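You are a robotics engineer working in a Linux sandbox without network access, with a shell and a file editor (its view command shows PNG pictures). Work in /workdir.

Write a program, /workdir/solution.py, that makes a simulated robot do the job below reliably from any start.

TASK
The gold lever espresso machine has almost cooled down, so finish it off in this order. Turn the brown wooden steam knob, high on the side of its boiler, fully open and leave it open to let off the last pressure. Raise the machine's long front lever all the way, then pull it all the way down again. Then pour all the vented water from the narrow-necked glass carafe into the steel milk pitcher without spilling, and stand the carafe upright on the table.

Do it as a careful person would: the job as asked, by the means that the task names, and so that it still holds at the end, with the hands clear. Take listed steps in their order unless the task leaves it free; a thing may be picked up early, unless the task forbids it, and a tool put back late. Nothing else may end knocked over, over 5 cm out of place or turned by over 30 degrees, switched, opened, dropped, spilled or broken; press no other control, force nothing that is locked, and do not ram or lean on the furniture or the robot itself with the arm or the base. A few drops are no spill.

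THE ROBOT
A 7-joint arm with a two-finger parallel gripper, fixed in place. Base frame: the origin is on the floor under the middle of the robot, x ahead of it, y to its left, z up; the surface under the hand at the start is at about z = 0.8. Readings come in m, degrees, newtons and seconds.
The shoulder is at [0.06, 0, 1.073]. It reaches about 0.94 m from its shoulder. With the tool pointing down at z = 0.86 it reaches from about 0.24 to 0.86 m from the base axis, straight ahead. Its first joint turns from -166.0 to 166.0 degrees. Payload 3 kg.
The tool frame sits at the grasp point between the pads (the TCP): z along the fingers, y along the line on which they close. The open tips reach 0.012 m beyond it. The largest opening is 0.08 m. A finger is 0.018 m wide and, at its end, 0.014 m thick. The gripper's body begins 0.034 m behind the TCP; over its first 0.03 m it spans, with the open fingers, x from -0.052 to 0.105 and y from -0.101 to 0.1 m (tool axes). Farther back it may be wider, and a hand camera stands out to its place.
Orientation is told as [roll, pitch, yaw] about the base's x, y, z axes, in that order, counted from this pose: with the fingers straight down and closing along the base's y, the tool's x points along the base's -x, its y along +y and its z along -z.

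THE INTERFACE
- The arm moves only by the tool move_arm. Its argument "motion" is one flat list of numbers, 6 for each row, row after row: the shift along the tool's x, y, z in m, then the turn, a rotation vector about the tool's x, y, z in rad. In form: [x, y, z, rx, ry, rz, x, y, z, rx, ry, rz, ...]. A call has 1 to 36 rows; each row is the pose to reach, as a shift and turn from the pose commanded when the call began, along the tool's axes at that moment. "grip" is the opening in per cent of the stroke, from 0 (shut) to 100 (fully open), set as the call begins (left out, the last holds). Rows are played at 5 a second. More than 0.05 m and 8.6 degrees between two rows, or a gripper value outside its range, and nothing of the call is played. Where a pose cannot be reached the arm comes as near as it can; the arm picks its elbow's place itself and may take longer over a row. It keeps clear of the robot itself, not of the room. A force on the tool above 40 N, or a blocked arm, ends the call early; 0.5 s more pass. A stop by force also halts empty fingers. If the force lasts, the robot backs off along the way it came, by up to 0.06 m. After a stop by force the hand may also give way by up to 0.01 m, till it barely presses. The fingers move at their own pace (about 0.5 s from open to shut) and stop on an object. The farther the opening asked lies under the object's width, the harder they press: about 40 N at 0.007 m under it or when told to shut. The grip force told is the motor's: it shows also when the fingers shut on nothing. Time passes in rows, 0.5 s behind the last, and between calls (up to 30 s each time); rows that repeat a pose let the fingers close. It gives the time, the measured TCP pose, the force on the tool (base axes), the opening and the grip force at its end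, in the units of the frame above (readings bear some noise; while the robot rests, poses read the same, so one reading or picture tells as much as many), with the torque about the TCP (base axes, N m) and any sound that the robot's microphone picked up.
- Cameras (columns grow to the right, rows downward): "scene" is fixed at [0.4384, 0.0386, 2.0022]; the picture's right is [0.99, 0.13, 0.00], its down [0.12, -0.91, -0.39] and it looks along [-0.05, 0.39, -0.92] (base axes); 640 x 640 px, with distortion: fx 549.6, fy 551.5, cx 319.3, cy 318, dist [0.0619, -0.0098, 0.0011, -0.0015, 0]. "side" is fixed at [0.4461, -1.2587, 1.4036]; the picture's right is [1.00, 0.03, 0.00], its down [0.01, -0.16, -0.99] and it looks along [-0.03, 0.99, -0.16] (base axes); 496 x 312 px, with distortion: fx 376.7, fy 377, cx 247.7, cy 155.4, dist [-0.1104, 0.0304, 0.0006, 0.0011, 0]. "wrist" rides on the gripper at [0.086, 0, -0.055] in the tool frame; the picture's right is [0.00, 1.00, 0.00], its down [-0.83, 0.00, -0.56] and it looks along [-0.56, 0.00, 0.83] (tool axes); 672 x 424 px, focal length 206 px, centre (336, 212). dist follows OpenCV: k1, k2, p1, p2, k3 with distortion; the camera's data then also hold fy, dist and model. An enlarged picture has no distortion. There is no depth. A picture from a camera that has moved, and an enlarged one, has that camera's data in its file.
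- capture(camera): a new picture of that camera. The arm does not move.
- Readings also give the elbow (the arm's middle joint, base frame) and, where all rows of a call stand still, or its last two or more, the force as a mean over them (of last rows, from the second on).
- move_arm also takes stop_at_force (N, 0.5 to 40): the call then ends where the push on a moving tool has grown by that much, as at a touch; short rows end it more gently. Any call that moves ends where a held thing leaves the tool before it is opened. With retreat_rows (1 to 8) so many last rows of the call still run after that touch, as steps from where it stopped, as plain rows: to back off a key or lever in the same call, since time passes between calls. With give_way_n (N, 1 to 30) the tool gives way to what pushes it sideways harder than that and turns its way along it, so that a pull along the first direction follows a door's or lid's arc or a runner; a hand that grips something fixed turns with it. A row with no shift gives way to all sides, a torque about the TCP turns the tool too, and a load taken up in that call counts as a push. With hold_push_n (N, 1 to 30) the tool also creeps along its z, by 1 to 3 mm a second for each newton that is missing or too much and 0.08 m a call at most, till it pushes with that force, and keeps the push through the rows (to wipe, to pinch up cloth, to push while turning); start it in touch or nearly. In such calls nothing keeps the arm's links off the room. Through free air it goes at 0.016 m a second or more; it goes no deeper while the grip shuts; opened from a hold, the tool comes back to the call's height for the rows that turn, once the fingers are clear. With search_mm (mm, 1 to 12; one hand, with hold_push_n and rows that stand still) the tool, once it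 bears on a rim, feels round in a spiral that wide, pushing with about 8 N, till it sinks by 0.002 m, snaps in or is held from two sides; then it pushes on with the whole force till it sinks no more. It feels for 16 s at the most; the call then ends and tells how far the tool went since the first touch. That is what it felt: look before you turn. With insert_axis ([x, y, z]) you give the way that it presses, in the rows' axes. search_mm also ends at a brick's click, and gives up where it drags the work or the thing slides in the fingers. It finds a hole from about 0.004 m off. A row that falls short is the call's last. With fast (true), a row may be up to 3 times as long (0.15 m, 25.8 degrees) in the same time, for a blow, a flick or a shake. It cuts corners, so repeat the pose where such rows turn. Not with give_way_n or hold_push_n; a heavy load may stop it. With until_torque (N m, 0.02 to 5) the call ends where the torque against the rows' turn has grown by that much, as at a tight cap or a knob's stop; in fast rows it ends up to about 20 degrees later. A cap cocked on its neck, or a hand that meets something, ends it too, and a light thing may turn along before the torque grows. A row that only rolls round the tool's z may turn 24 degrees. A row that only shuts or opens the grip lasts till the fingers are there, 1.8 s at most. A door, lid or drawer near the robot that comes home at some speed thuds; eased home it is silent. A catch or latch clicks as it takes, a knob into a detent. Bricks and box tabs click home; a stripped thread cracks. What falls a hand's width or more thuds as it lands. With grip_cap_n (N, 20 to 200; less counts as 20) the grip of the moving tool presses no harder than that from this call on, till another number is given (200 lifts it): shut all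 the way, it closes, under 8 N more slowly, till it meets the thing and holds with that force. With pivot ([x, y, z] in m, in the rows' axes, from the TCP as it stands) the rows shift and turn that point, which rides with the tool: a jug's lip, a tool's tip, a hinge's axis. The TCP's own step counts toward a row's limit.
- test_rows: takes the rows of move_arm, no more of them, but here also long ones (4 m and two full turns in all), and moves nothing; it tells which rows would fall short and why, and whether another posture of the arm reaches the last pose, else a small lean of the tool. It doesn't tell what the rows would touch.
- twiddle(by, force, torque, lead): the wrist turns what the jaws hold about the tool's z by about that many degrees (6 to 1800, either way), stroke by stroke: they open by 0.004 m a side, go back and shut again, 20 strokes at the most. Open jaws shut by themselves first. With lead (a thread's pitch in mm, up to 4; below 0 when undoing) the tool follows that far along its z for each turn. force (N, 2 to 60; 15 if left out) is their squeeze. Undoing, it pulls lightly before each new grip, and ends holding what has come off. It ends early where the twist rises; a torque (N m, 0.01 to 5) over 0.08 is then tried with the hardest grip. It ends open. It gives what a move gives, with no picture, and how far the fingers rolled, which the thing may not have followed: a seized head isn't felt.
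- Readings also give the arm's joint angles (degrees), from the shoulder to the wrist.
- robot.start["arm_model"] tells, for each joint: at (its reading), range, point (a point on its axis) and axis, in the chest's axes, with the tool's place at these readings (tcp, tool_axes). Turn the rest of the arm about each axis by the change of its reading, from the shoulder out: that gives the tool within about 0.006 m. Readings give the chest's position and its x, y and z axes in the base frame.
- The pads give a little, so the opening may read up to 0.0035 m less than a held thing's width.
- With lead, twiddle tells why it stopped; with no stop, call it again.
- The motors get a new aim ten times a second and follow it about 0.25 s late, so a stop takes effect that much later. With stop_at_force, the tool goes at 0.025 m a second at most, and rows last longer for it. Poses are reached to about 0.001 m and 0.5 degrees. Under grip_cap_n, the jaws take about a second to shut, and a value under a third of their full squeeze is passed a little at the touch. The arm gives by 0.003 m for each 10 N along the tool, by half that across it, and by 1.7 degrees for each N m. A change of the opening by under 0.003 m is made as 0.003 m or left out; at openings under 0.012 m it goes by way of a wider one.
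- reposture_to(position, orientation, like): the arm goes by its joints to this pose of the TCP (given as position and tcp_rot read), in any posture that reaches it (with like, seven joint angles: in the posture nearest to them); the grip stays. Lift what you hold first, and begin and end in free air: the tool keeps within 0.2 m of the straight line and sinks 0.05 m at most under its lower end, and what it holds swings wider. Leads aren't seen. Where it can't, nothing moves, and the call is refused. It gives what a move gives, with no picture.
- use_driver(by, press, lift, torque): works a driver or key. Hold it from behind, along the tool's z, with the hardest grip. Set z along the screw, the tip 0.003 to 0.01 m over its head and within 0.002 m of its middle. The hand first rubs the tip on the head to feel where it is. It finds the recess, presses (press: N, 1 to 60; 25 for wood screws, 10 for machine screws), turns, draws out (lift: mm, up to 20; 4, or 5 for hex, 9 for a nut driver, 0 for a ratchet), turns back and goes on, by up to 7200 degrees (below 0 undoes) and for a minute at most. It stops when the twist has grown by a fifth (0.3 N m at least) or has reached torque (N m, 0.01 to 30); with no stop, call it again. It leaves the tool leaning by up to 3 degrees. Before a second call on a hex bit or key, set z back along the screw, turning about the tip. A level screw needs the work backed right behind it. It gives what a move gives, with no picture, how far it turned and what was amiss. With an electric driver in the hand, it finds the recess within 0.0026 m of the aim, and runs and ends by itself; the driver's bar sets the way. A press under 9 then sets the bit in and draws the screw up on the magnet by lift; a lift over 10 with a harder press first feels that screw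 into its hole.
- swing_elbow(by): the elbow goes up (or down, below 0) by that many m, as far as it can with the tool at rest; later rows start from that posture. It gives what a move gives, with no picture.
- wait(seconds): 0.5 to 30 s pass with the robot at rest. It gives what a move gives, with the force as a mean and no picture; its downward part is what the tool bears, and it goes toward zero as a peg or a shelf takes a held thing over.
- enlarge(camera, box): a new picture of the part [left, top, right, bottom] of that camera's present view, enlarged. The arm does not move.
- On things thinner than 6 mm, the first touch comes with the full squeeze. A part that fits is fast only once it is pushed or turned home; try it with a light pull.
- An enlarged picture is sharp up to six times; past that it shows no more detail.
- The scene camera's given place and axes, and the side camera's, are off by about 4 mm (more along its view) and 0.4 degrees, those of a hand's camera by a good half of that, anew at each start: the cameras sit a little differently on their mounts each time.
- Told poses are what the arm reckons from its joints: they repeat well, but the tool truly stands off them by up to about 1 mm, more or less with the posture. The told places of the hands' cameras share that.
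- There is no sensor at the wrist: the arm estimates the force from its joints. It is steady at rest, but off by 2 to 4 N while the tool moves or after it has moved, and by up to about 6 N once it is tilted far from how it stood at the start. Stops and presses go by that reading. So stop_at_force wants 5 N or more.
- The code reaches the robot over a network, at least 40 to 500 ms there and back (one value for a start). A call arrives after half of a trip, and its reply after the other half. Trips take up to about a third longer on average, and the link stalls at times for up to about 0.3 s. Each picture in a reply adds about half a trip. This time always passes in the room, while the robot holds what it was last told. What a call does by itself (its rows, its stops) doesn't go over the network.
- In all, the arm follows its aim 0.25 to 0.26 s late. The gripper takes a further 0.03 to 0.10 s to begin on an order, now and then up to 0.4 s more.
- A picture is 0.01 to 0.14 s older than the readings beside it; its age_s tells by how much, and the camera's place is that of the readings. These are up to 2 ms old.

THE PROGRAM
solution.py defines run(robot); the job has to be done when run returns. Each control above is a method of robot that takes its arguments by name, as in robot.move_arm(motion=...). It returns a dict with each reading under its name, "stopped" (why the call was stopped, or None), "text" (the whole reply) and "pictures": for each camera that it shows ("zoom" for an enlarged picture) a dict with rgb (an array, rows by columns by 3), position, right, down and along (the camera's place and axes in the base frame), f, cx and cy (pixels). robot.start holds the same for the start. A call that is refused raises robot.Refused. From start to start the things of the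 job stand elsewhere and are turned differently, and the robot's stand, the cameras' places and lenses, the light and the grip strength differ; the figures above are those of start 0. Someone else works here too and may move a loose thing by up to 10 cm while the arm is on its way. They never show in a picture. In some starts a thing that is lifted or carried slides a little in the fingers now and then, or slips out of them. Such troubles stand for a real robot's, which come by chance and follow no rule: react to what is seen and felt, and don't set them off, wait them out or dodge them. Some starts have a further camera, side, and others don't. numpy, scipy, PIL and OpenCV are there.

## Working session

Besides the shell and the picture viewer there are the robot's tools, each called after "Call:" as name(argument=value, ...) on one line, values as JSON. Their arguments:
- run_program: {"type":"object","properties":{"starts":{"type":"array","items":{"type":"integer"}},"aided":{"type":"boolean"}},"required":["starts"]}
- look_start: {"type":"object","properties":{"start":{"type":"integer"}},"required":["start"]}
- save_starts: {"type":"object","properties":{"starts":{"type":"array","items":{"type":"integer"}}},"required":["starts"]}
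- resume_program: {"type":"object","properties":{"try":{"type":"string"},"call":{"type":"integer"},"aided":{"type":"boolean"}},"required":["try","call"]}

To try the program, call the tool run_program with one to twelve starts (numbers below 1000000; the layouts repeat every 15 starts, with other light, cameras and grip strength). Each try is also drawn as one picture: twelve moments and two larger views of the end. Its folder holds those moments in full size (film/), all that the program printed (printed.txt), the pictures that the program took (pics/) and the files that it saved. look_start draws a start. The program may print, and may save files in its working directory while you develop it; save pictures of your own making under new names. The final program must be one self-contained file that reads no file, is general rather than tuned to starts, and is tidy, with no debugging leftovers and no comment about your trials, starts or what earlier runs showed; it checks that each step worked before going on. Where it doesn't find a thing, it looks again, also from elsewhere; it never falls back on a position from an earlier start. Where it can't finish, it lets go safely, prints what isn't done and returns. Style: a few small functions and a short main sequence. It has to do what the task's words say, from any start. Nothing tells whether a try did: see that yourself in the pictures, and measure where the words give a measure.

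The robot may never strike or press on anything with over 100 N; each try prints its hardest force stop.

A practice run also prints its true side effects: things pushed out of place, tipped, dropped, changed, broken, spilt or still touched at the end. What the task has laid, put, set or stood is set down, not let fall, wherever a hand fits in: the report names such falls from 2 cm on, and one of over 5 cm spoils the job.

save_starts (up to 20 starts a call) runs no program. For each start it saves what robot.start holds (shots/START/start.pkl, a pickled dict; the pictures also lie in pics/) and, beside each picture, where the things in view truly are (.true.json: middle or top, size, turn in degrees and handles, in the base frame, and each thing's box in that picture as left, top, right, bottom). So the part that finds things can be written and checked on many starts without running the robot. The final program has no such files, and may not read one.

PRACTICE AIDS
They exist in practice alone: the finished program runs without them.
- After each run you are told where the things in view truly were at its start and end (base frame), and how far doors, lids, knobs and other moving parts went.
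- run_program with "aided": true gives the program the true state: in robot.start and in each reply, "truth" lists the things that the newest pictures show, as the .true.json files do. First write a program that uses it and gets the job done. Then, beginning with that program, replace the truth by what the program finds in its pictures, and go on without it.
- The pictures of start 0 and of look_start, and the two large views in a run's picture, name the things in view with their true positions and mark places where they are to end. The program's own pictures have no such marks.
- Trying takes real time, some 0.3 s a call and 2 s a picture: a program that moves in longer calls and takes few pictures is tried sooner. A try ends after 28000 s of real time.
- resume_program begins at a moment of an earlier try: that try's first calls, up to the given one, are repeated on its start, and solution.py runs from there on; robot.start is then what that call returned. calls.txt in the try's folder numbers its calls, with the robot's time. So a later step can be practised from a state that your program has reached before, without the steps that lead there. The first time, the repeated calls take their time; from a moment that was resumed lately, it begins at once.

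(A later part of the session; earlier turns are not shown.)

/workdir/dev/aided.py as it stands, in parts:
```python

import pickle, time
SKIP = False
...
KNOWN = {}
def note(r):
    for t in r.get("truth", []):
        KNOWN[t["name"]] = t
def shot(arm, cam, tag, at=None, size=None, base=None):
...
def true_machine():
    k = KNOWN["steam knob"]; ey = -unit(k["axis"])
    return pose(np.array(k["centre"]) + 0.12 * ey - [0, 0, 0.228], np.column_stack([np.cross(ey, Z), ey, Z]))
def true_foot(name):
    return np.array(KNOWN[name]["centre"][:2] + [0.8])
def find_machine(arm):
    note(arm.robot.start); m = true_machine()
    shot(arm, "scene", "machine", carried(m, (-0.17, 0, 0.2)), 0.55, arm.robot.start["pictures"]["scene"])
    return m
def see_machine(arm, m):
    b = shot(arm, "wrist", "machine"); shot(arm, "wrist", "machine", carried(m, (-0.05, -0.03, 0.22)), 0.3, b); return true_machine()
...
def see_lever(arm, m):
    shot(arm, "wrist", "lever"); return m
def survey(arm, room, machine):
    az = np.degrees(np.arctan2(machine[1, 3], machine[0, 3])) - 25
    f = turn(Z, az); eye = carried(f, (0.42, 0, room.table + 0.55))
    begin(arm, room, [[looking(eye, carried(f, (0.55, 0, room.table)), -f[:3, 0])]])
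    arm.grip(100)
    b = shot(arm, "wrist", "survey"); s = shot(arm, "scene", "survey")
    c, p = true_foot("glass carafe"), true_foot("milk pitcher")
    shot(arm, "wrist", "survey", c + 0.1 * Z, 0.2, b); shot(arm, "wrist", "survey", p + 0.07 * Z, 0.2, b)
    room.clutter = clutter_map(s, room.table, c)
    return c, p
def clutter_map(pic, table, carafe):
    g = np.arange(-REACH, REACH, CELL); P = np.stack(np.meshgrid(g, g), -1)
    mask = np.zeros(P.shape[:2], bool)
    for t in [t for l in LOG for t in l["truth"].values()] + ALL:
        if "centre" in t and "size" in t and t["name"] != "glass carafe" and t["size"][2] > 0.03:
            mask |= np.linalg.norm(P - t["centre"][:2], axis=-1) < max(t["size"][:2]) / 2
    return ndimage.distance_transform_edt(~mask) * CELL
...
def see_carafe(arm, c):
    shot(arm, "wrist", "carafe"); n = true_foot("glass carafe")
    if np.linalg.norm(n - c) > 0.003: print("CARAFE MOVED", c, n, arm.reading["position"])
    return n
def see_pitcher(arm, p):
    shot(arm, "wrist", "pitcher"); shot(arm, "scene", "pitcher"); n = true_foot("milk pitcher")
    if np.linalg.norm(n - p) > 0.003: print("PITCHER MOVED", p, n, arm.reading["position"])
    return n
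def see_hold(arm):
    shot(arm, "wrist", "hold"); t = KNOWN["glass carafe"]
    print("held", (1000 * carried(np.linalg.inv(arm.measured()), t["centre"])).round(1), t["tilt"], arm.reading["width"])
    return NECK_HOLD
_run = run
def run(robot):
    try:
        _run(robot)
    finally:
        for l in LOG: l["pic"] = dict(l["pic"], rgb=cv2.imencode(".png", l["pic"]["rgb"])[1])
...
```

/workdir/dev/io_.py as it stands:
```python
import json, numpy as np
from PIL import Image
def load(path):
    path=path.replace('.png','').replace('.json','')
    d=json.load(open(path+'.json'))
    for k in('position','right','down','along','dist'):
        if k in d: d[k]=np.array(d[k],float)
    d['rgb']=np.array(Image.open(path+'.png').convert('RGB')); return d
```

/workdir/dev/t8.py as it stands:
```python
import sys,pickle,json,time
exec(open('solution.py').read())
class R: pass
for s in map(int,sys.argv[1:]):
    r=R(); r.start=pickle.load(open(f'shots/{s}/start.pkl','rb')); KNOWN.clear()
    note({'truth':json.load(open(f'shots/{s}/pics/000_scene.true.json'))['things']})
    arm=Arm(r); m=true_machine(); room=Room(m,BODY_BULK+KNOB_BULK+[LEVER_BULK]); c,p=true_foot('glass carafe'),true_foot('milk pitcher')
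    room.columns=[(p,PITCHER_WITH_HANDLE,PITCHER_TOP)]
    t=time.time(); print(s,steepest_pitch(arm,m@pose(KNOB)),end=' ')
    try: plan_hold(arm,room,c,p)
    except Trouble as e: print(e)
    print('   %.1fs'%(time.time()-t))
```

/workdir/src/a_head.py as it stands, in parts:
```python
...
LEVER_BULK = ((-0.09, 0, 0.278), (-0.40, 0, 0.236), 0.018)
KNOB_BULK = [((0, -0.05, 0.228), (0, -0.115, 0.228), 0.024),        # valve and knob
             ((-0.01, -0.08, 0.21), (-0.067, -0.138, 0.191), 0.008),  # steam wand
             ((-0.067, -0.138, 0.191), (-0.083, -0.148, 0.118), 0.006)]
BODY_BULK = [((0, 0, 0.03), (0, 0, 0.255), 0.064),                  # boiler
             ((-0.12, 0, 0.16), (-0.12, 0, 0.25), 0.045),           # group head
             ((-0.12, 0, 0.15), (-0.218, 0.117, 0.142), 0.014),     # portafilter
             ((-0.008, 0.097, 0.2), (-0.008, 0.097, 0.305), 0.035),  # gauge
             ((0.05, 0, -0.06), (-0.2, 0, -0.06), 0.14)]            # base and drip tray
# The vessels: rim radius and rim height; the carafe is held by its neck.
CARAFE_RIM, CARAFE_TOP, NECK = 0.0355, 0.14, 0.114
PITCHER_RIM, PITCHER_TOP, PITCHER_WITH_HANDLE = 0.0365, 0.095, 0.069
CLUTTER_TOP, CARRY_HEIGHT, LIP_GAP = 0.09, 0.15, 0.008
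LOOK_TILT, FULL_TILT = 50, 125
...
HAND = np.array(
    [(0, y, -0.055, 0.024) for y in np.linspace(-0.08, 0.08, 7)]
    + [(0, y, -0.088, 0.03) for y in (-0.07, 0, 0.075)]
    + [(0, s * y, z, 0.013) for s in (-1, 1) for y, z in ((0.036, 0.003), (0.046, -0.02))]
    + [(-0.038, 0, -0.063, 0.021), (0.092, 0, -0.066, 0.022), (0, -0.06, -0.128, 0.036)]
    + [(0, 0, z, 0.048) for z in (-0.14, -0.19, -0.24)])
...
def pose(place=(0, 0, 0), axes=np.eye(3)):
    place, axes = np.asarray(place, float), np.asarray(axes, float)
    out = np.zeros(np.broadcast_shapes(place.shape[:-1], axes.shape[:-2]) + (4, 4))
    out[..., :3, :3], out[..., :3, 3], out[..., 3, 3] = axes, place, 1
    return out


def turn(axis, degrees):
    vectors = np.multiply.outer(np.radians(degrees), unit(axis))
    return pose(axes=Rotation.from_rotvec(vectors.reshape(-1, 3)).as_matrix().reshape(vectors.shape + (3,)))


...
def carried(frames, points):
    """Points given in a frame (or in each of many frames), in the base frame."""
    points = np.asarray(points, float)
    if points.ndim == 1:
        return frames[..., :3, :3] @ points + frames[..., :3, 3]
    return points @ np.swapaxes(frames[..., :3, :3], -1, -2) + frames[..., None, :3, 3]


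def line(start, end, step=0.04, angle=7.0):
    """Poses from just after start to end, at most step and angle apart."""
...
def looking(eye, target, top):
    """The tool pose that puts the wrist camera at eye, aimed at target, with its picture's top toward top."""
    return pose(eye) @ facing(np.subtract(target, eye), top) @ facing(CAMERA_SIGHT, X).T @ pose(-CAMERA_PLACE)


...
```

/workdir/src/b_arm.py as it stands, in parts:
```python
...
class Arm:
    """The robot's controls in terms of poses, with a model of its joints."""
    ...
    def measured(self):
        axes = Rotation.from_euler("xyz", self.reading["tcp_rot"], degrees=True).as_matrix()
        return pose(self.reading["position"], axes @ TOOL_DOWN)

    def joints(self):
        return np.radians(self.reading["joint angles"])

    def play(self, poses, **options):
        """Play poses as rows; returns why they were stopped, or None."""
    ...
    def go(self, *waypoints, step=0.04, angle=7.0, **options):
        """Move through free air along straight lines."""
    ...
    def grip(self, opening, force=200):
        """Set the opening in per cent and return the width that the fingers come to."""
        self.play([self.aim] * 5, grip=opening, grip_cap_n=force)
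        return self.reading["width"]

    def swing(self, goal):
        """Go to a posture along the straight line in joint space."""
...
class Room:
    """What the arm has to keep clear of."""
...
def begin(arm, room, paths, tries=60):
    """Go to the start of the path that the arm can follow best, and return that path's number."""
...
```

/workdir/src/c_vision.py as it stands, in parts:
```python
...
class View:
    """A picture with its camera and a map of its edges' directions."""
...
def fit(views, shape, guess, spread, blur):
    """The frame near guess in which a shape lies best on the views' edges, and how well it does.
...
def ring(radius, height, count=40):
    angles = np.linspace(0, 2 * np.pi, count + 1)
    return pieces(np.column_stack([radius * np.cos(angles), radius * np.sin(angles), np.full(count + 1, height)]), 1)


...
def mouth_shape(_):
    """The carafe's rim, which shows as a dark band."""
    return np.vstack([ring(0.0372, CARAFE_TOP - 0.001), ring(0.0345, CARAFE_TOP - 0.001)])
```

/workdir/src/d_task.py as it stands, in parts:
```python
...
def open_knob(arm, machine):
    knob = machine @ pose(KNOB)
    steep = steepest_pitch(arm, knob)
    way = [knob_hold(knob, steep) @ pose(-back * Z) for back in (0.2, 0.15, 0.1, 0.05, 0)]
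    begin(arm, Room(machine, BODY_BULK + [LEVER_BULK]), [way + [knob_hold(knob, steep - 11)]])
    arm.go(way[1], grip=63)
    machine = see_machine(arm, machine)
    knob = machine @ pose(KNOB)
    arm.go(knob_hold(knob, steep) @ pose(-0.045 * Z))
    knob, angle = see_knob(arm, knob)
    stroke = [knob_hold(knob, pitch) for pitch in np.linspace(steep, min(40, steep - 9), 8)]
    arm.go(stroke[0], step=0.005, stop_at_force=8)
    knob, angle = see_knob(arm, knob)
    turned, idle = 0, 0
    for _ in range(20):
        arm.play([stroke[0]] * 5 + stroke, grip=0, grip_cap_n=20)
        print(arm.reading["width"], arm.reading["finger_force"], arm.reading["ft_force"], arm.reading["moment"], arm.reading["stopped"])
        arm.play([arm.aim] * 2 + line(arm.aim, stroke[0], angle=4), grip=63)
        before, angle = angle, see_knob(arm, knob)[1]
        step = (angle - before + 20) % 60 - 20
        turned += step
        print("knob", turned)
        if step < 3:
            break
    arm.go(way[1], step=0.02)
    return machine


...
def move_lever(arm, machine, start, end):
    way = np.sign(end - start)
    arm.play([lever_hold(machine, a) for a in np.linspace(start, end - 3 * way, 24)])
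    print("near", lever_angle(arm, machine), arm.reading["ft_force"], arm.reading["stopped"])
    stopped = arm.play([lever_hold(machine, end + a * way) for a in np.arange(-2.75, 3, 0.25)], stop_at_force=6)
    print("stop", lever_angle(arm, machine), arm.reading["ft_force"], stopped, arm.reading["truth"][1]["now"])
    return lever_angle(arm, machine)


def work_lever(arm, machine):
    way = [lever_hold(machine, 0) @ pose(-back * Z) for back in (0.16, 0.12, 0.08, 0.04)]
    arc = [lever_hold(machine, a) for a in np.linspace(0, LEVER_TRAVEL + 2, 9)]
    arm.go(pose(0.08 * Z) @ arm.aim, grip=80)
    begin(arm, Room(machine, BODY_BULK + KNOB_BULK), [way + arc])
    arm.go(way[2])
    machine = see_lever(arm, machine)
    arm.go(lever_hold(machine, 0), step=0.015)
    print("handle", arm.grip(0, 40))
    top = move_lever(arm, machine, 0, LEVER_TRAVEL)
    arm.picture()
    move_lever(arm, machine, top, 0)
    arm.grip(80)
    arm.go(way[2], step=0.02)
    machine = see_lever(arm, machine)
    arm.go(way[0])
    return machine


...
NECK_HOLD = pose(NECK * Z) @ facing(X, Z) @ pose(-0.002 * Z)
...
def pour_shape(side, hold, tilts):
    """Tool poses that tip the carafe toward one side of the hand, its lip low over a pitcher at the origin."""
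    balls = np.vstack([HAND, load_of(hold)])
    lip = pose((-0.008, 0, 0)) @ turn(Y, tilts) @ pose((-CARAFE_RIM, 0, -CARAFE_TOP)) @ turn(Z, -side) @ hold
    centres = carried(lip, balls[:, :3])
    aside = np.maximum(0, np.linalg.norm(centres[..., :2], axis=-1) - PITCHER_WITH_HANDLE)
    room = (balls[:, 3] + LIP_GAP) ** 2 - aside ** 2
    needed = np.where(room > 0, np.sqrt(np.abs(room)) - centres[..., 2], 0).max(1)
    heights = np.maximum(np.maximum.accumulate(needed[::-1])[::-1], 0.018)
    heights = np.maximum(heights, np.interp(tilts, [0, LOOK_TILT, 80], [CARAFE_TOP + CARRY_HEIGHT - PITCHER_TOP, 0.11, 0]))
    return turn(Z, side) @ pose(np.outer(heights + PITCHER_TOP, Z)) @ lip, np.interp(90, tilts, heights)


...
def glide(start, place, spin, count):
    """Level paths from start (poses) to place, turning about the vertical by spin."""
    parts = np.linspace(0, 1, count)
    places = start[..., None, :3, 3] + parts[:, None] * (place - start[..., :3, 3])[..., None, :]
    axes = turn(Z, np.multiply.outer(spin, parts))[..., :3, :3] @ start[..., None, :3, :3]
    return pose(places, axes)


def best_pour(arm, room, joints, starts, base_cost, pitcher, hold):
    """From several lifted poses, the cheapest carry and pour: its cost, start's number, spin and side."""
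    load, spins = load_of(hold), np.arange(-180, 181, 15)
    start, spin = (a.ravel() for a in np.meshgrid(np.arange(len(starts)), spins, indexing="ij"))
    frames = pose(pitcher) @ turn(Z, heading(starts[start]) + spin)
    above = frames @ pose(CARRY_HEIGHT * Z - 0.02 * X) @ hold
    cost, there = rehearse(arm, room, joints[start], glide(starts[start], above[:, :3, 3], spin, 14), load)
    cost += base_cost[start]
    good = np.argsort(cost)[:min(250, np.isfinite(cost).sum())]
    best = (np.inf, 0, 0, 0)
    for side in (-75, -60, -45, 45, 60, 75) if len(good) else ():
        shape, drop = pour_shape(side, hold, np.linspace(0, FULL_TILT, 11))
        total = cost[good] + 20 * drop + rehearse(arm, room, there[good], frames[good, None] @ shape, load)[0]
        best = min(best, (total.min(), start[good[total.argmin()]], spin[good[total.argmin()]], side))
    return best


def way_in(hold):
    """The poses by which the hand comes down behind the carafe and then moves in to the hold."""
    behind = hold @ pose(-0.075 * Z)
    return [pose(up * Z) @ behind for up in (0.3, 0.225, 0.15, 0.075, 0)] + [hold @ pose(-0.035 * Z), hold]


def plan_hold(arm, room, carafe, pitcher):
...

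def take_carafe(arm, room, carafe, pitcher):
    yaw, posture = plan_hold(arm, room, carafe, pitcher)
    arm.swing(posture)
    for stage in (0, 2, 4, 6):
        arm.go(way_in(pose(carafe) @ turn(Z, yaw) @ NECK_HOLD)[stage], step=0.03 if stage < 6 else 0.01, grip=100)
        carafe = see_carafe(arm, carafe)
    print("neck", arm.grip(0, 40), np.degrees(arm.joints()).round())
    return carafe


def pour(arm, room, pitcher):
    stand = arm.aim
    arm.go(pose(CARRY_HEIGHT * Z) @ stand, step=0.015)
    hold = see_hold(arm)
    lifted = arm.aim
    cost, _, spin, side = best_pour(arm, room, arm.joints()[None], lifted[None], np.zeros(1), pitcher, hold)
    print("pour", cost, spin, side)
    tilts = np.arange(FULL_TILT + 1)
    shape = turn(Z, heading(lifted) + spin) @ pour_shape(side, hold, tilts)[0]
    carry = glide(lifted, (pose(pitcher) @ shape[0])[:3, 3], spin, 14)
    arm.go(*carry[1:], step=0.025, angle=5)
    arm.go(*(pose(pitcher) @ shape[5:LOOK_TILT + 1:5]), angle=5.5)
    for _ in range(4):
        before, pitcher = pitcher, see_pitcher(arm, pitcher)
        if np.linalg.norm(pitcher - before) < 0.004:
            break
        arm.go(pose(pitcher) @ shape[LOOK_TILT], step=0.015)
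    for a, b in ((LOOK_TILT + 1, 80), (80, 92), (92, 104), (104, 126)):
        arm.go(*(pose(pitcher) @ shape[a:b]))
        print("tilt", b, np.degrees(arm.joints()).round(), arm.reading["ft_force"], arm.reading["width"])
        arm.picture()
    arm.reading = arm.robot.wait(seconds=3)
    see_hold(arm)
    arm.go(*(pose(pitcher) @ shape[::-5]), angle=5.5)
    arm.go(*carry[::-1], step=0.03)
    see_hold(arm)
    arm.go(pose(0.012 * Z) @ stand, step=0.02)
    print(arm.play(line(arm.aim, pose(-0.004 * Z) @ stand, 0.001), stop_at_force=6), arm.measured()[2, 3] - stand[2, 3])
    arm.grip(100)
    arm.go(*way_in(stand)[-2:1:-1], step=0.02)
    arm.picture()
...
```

View /workdir/dev/a.png

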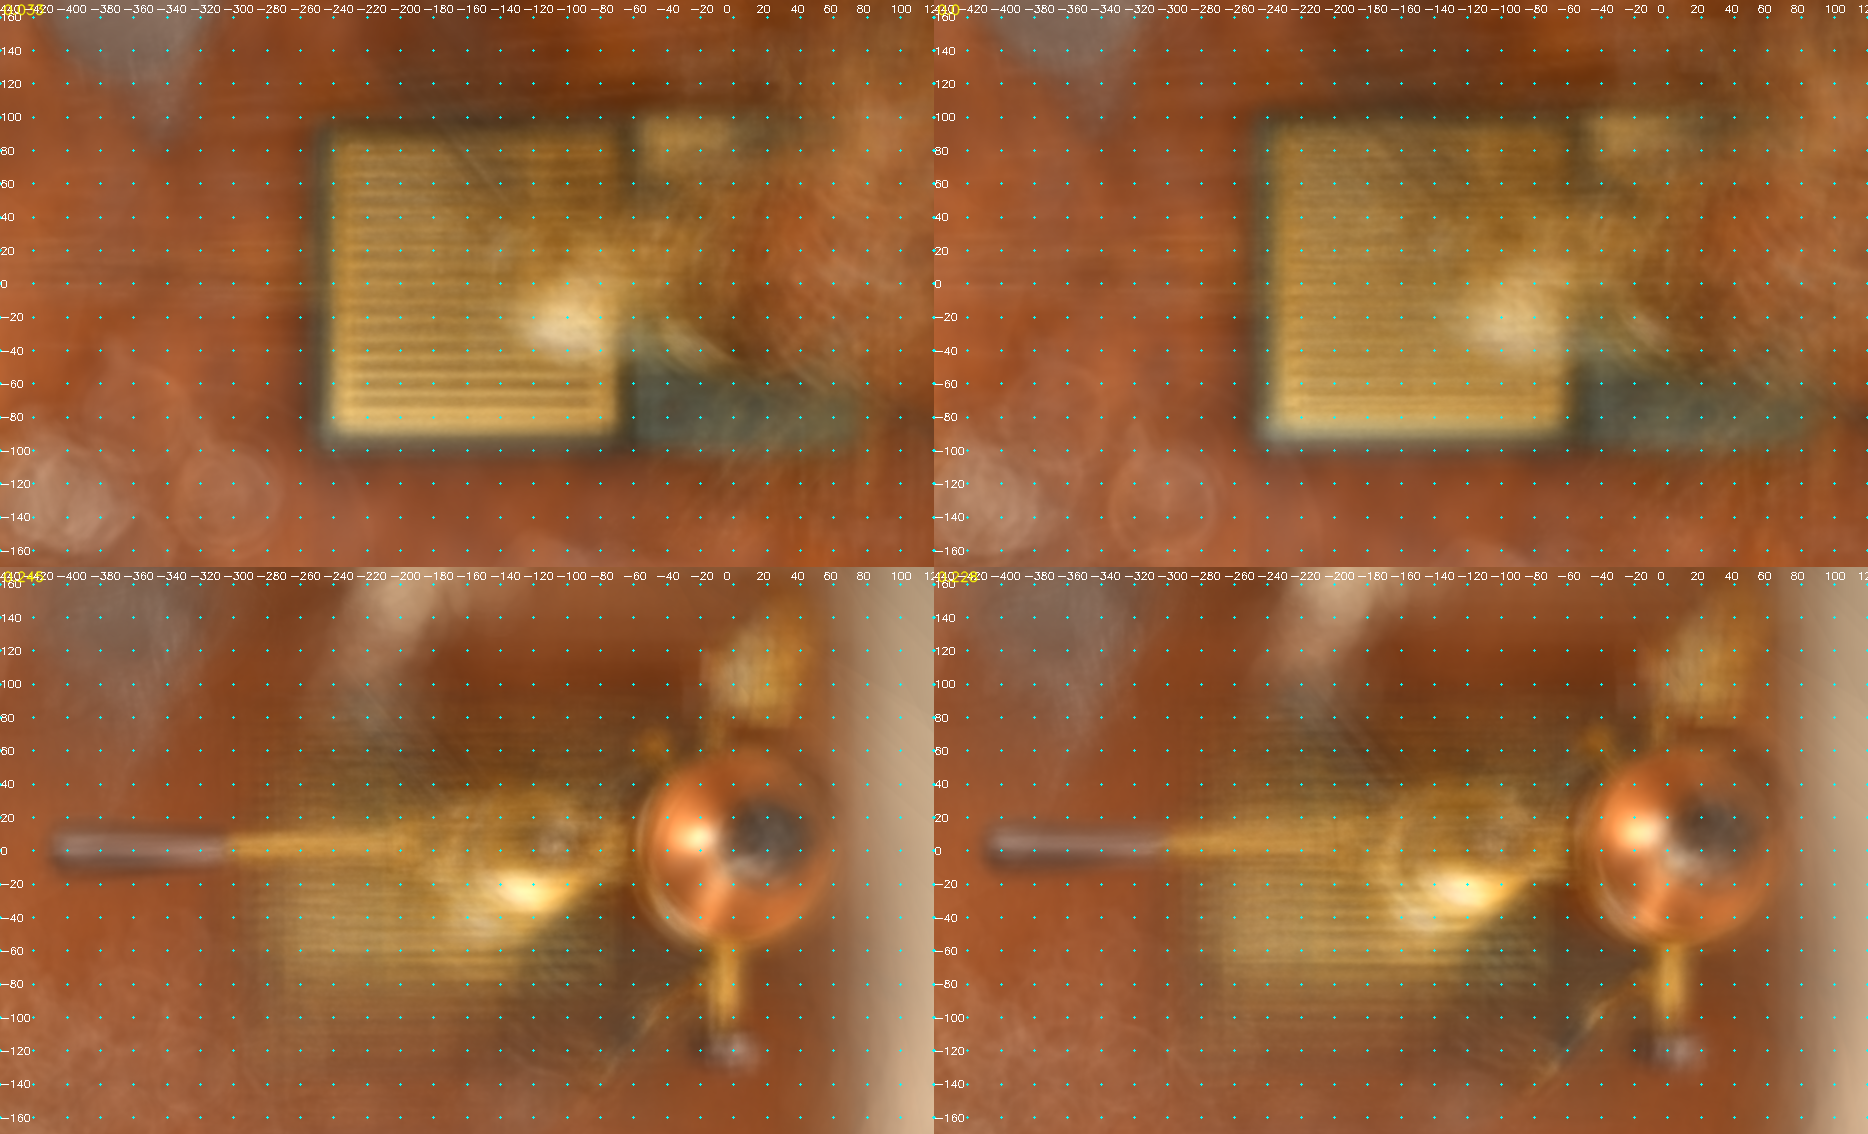

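```bash
cd /workdir; sed -i 's/0.0355, 0.14, 0.114/0.0355, 0.14, 0.106/; s/0.0365, 0.095, 0.069/0.0365, 0.095, 0.076/' src/a_head.py; sed -i 's/pose((-0.008, 0, 0))/pose((-0.016, 0, 0))/' src/d_task.py; cat > dev/p10.py <<'EOF'
exec(open('/workdir/dev/v.py').read()); exec(open('/workdir/src/d_task.py').read())
t=np.array([50,60,70,80,90,100,110,125])
for R in (0.076,0.046):
  PITCHER_WITH_HANDLE=R
  for side in (-90,-75,-60,-45,45,60,75,90):
    sh,_=pour_shape(side,NECK_HOLD,t); c=sh@np.linalg.inv(NECK_HOLD)
    lip=carried(c,ring(CARAFE_RIM,CARAFE_TOP)[:,0])[...,2].min(1)-PITCHER_TOP
    low=(carried(sh,HAND[:,:3])[...,2]-HAND[:,3]).min()
    print(R,side,lip.round(3),'lowest',low.round(3))
EOF
python3 dev/p10.py
```

```text
0.076 -90 [0.11  0.088 0.085 0.082 0.076 0.07  0.061 0.046] lowest 0.098
0.076 -75 [0.11  0.073 0.068 0.062 0.055 0.048 0.04  0.027] lowest 0.096
0.076 -60 [0.11  0.073 0.037 0.03  0.023 0.018 0.018 0.018] lowest 0.089
0.076 -45 [0.11  0.073 0.037 0.02  0.018 0.018 0.018 0.018] lowest 0.104
0.076 45 [0.11  0.073 0.037 0.02  0.018 0.018 0.018 0.018] lowest 0.104
0.076 60 [0.11  0.073 0.037 0.03  0.023 0.018 0.018 0.018] lowest 0.089
0.076 75 [0.11  0.073 0.068 0.062 0.055 0.048 0.04  0.027] lowest 0.096
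0.076 90 [0.11  0.088 0.085 0.082 0.076 0.07  0.061 0.046] lowest 0.1
0.046 -90 [0.11  0.084 0.079 0.07  0.056 0.023 0.018 0.018] lowest 0.055
0.046 -75 [0.11  0.073 0.037 0.026 0.02  0.018 0.018 0.018] lowest 0.064
0.046 -60 [0.11  0.073 0.037 0.022 0.018 0.018 0.018 0.018] lowest 0.082
0.046 -45 [0.11  0.073 0.037 0.018 0.018 0.018 0.018 0.018] lowest 0.102
0.046 45 [0.11  0.073 0.037 0.018 0.018 0.018 0.018 0.018] lowest 0.102
0.046 60 [0.11  0.073 0.037 0.022 0.018 0.018 0.018 0.018] lowest 0.082
0.046 75 [0.11  0.073 0.037 0.026 0.02  0.018 0.018 0.018] lowest 0.064
0.046 90 [0.11  0.084 0.079 0.07  0.056 0.023 0.018 0.018] lowest 0.056
```

```bash
cd /workdir; python3 - <<'EOF'
import re
s=open('src/d_task.py').read()
s=s.replace("arm.play([stroke[0]] * 5 + stroke, grip=0, grip_cap_n=20)","arm.play([stroke[0]] * 3 + stroke, grip=0)")
s=s.replace("arm.play([arm.aim] * 2 + line(arm.aim, stroke[0], angle=4), grip=63)","arm.play([arm.aim] * 3 + line(arm.aim, stroke[0], angle=4), grip=63)")
s=s.replace("for side in (-75, -60, -45, 45, 60, 75) if len(good) else ():","for side in (-75, -62, -48, 48, 62, 75) if len(good) else ():")
s=s.replace("total = cost[good] + 20 * drop +","total = cost[good] + 15 * drop + 2 * np.cos(np.radians(side)) +")
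s=s.replace(', arm.reading["truth"][1]["now"])',')').replace("arm.grip(0, 40)","arm.grip(0)")
a=s.index("def take_carafe"); 
s=s[:a]+'''def take_carafe(arm, room, carafe, pitcher):
    yaw, posture = plan_hold(arm, room, carafe, pitcher)
    arm.swing(posture)
    for stage in (0, 2, 4, 6):
        arm.go(way_in(pose(carafe) @ turn(Z, yaw) @ NECK_HOLD)[stage], step=0.03 if stage < 6 else 0.01, grip=100)
        carafe = see_carafe(arm, carafe)
    print("neck", arm.grip(0), arm.reading["finger_force"], np.degrees(arm.joints()).round())
    return pose(carafe) @ turn(Z, yaw)


def pour(arm, room, stand, pitcher):
    hold = see_hold(arm, NECK_HOLD)
    lifted = pose(CARRY_HEIGHT * Z) @ stand
    arm.go(lifted @ hold, step=0.015)
    hold = see_hold(arm, hold)
    cost, _, spin, side = best_pour(arm, room, arm.joints()[None], (lifted @ hold)[None], np.zeros(1), pitcher, hold)
    print("pour", cost, spin, side)
    facing_pitcher = pose(axes=stand[:3, :3]) @ turn(Z, spin)

    def tipped():
        return pose(pitcher) @ facing_pitcher @ pour_shape(side, hold, np.arange(FULL_TILT + 1))[0]

    carry = glide(lifted, (tipped()[0] @ np.linalg.inv(hold))[:3, 3], spin, 14)
    arm.go(*(carry[1:] @ hold), step=0.025, angle=5)
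    hold, tilt = see_hold(arm, hold), 0
    for goal in (LOOK_TILT, 58, 66, 74, 82, 90, 98, 108, FULL_TILT):
        arm.go(*tipped()[tilt:goal + 1:1 if tilt else 5], step=0.015, angle=5.5)
        hold, pitcher, tilt = see_hold(arm, hold), see_pitcher(arm, pitcher), goal
    arm.reading = arm.robot.wait(seconds=2)
    arm.go(*tipped()[::-5], angle=5.5)
    hold = see_hold(arm, hold)
    arm.go(*(carry[::-1] @ hold), step=0.03)
    hold = see_hold(arm, hold)
    arm.go(pose(0.015 * Z) @ stand @ hold, step=0.02)
    print(arm.play(line(arm.aim, pose(-0.008 * Z) @ stand @ hold, 0.001), stop_at_force=6), arm.measured()[2, 3] - (stand @ hold)[2, 3])
    see_hold(arm, hold)
    arm.grip(100)
    arm.go(*way_in(stand @ NECK_HOLD)[-2:1:-1], step=0.02)
    see_carafe(arm, stand[:3, 3])


def run(robot):
    arm = Arm(robot)
    machine = find_machine(arm)
    if not SKIP:
        machine = open_knob(arm, machine)
        machine = work_lever(arm, machine)
    room = Room(machine, BODY_BULK + KNOB_BULK + [LEVER_BULK])
    carafe, pitcher = survey(arm, room, machine)
    room.columns = [(pitcher, PITCHER_WITH_HANDLE, PITCHER_TOP)]
    stand = take_carafe(arm, room, carafe, pitcher)
    pour(arm, room, stand, pitcher)
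'''
open('src/d_task.py','w').write(s)
s=open('dev/aided.py').read()
s=s.replace('''    return np.array(KNOWN[name]["centre"][:2] + [0.8])''','''    t = KNOWN[name]
    return np.array(t["centre"][:2] + [0.8]) + (0.018 * turn(Z, t["yaw"])[:3, 0] if name == "milk pitcher" else 0)''')
a=s.index("def survey"); b=s.index("def clutter_map")
s=s[:a]+'''def survey(arm, room, machine):
    az = np.degrees(np.arctan2(machine[1, 3], machine[0, 3]))
    for d in (-10, -40):
        f = turn(Z, az + d); eye = carried(f, (0.48, 0, room.table + 0.55))
        begin(arm, room, [[looking(eye, carried(f, (0.7, 0, room.table)), -f[:3, 0])]])
        if d == -10: arm.grip(100)
        b = shot(arm, "wrist", "survey"); s = shot(arm, "scene", "survey")
        c, p = true_foot("glass carafe"), true_foot("milk pitcher")
        shot(arm, "wrist", "survey", c + 0.1 * Z, 0.2, b); shot(arm, "wrist", "survey", p + 0.07 * Z, 0.2, b)
    room.clutter = clutter_map(s, room.table, c)
    return c, p
'''+s[b:]
a=s.index("def see_pitcher"); b=s.index("_run = run")
s=s[:a]+'''def see_pitcher(arm, p):
    n = true_foot("milk pitcher")
    if np.linalg.norm(n - p) > 0.003: print("PITCHER MOVED", p, n, arm.reading["position"])
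    return n
def see_hold(arm, hold):
    pic = shot(arm, "wrist", "hold"); t = KNOWN["glass carafe"]
    tool = arm.measured(); v = View(pic, tool[:3, :3] @ MOUNT[0])
    f, sc = fit([v], lambda eye: carried(np.linalg.inv(hold), mouth_shape(eye)), tool, [.003, .0005, .002, 0, 6, 0], 0.002)
    new = hold @ np.linalg.inv(f) @ tool; c = tool @ np.linalg.inv(new)
    print("  ", (1000 * carried(np.linalg.inv(tool), t["centre"])).round(0), t["tilt"], (1000 * carried(np.linalg.inv(new), 0.0705 * Z)).round(0), round(np.degrees(np.arccos(c[2, 2]))), round(sc, 2), arm.reading["width"])
    return new
MOUNT = []
'''+s[b:]
s=s.replace('''    note(arm.robot.start); m = true_machine()
''','''    note(arm.robot.start); m = true_machine()
    tool = arm.measured(); f, sc = fit([View(arm.robot.start["pictures"]["wrist"])], finger_shape, tool, [.003] * 3 + [0] * 3, 0.002)
    MOUNT.append(-carried(np.linalg.inv(tool), f[:3, 3]))
''')
s=s.replace('shot(arm, "wrist", "lever"); return m','b = shot(arm, "wrist", "lever"); return m')
s=s.replace("import pickle, time","import pickle, time, warnings\nwarnings.simplefilter('ignore')")
open('dev/aided.py','w').write(s)
s=open('src/d_task.py').read()
s=s.replace('''        print(arm.reading["width"], arm.reading["finger_force"], arm.reading["ft_force"], arm.reading["moment"], arm.reading["stopped"])''','''        last = (arm.reading["width"], arm.reading["finger_force"], arm.reading["ft_force"], arm.reading["stopped"])''')
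s=s.replace('''        print("knob", turned)
        if step < 3:
            break
''','''        print(round(turned), end=" ")
        if step < 2 or last[3]:
            print(last)
        if step < 2:
            break
''').replace("range(20)","range(30)").replace(', stopped)\n    return lever_angle',', bool(stopped))\n    return lever_angle')
open('src/d_task.py','w').write(s)
EOF
cat src/a_head.py src/b_arm.py src/c_vision.py src/d_task.py dev/aided.py > solution.py; sed -i 's/^class R: pass/class R: pass\nimport warnings/' dev/t8.py; python3 dev/t8.py 0 1 2 3 4 5 6 7 8 9 10 11 12 13 14
```

```text
0 51 plan 1.8609043929069016 0.21317541799867426 150.0 -45 75 [ 14.   7. -18. 110.  48. 144.  40.] [ 18.  30. -13. 127.  41. 113.  10.]
   1.1s
1 51 plan 1.9839210682992194 0.31740747240270417 150.0 -45 75 [ 24.  13. -37. 104.  39. 152.  28.] [ 26.  34. -29. 125.  35. 119.   0.]
   1.4s
2 51 plan 1.8679496102690871 0.2210452175753177 150.0 -45 75 [  6.  11. -17. 105.  40. 150.  33.] [  9.  31. -12. 125.  32. 115.   7.]
   1.3s
3 51 plan 1.8667110839561882 0.26638080960581495 119.99999999999999 -30 75 [ 72. -59. -77. 130.  30.  97.  79.] [  91.  -65. -114.  142.    8.   75.   55.]
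   1.4s
4 58 plan 1.8186539598049332 0.23723854387441037 89.99999999999999 0 75 [-35.  14. -22. 103.  59. 141.  46.] [-30.  35. -17. 117.  52. 116.  15.]
   1.5s
5 51 plan 2.533646456031624 0.2823044435282408 105.00000000000001 -30 75 [  3.  -0. -27. 122.  67. 123.  52.] [  7.  30. -21. 129.  68. 108.  17.]
   0.9s
6 60 plan 1.8770584665579568 0.2891699626489199 59.99999999999999 0 75 [-62.  23. -22.  91.  69. 140.  53.] [-56.  42. -19. 105.  60. 120.  21.]
   1.8s
7 51 plan 1.8132490510078194 0.22473942110011716 119.99999999999999 -60 62 [ 17.   7. -20. 114.  74. 119.  55.] [ 21.  34. -14. 120.  75. 106.  23.]
   1.1s
8 52 plan 1.9386423761212221 0.2744517845658581 59.99999999999999 -60 75 [-76.  16. -26.  99.  43. 152.  32.] [-72.  34. -20. 120.  35. 119.   6.]
   1.4s
9 51 plan 1.851334192611506 0.18459608939745786 -165.00000000000003 -90 75 [ 34.   6.   2. 110.  41. 146.  36.] [ 38.  28.   5. 130.  30. 109.  13.]
   0.9s
10 51 plan 1.8294270503277783 0.20807436229584497 180.0 90 -62 [-57.  -0.   5. 122. -68. 122. -52.] [-63.  28.   0. 130. -64. 100. -20.]
   1.5s
11 51 plan 1.8608134429140002 0.22078747561004447 165.0 -105 62 [ 40.   5. -13. 115.  62. 131.  49.] [ 46.  30.  -8. 126.  57. 107.  18.]
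   0.8s
12 51 plan 1.8421504472979584 0.228314135020212 105.00000000000001 -45 62 [ 12.  13. -19. 107.  83. 111.  59.] [ 15.  40. -13. 110.  86. 102.  30.]
   0.9s
13 51 plan 1.8077459003266885 0.19827763686351346 150.0 -30 75 [ -0.  14. -14. 100.  37. 152.  30.] [  3.  32. -10. 122.  28. 116.   7.]
   1.4s
14 51 plan 2.3191544739160825 0.22120713905862474 119.99999999999999 -30 75 [ -6.  11.  -4. 107.  69. 125.  55.] [  0.  35.  -1. 117.  63. 104.  25.]
   1.0s
```

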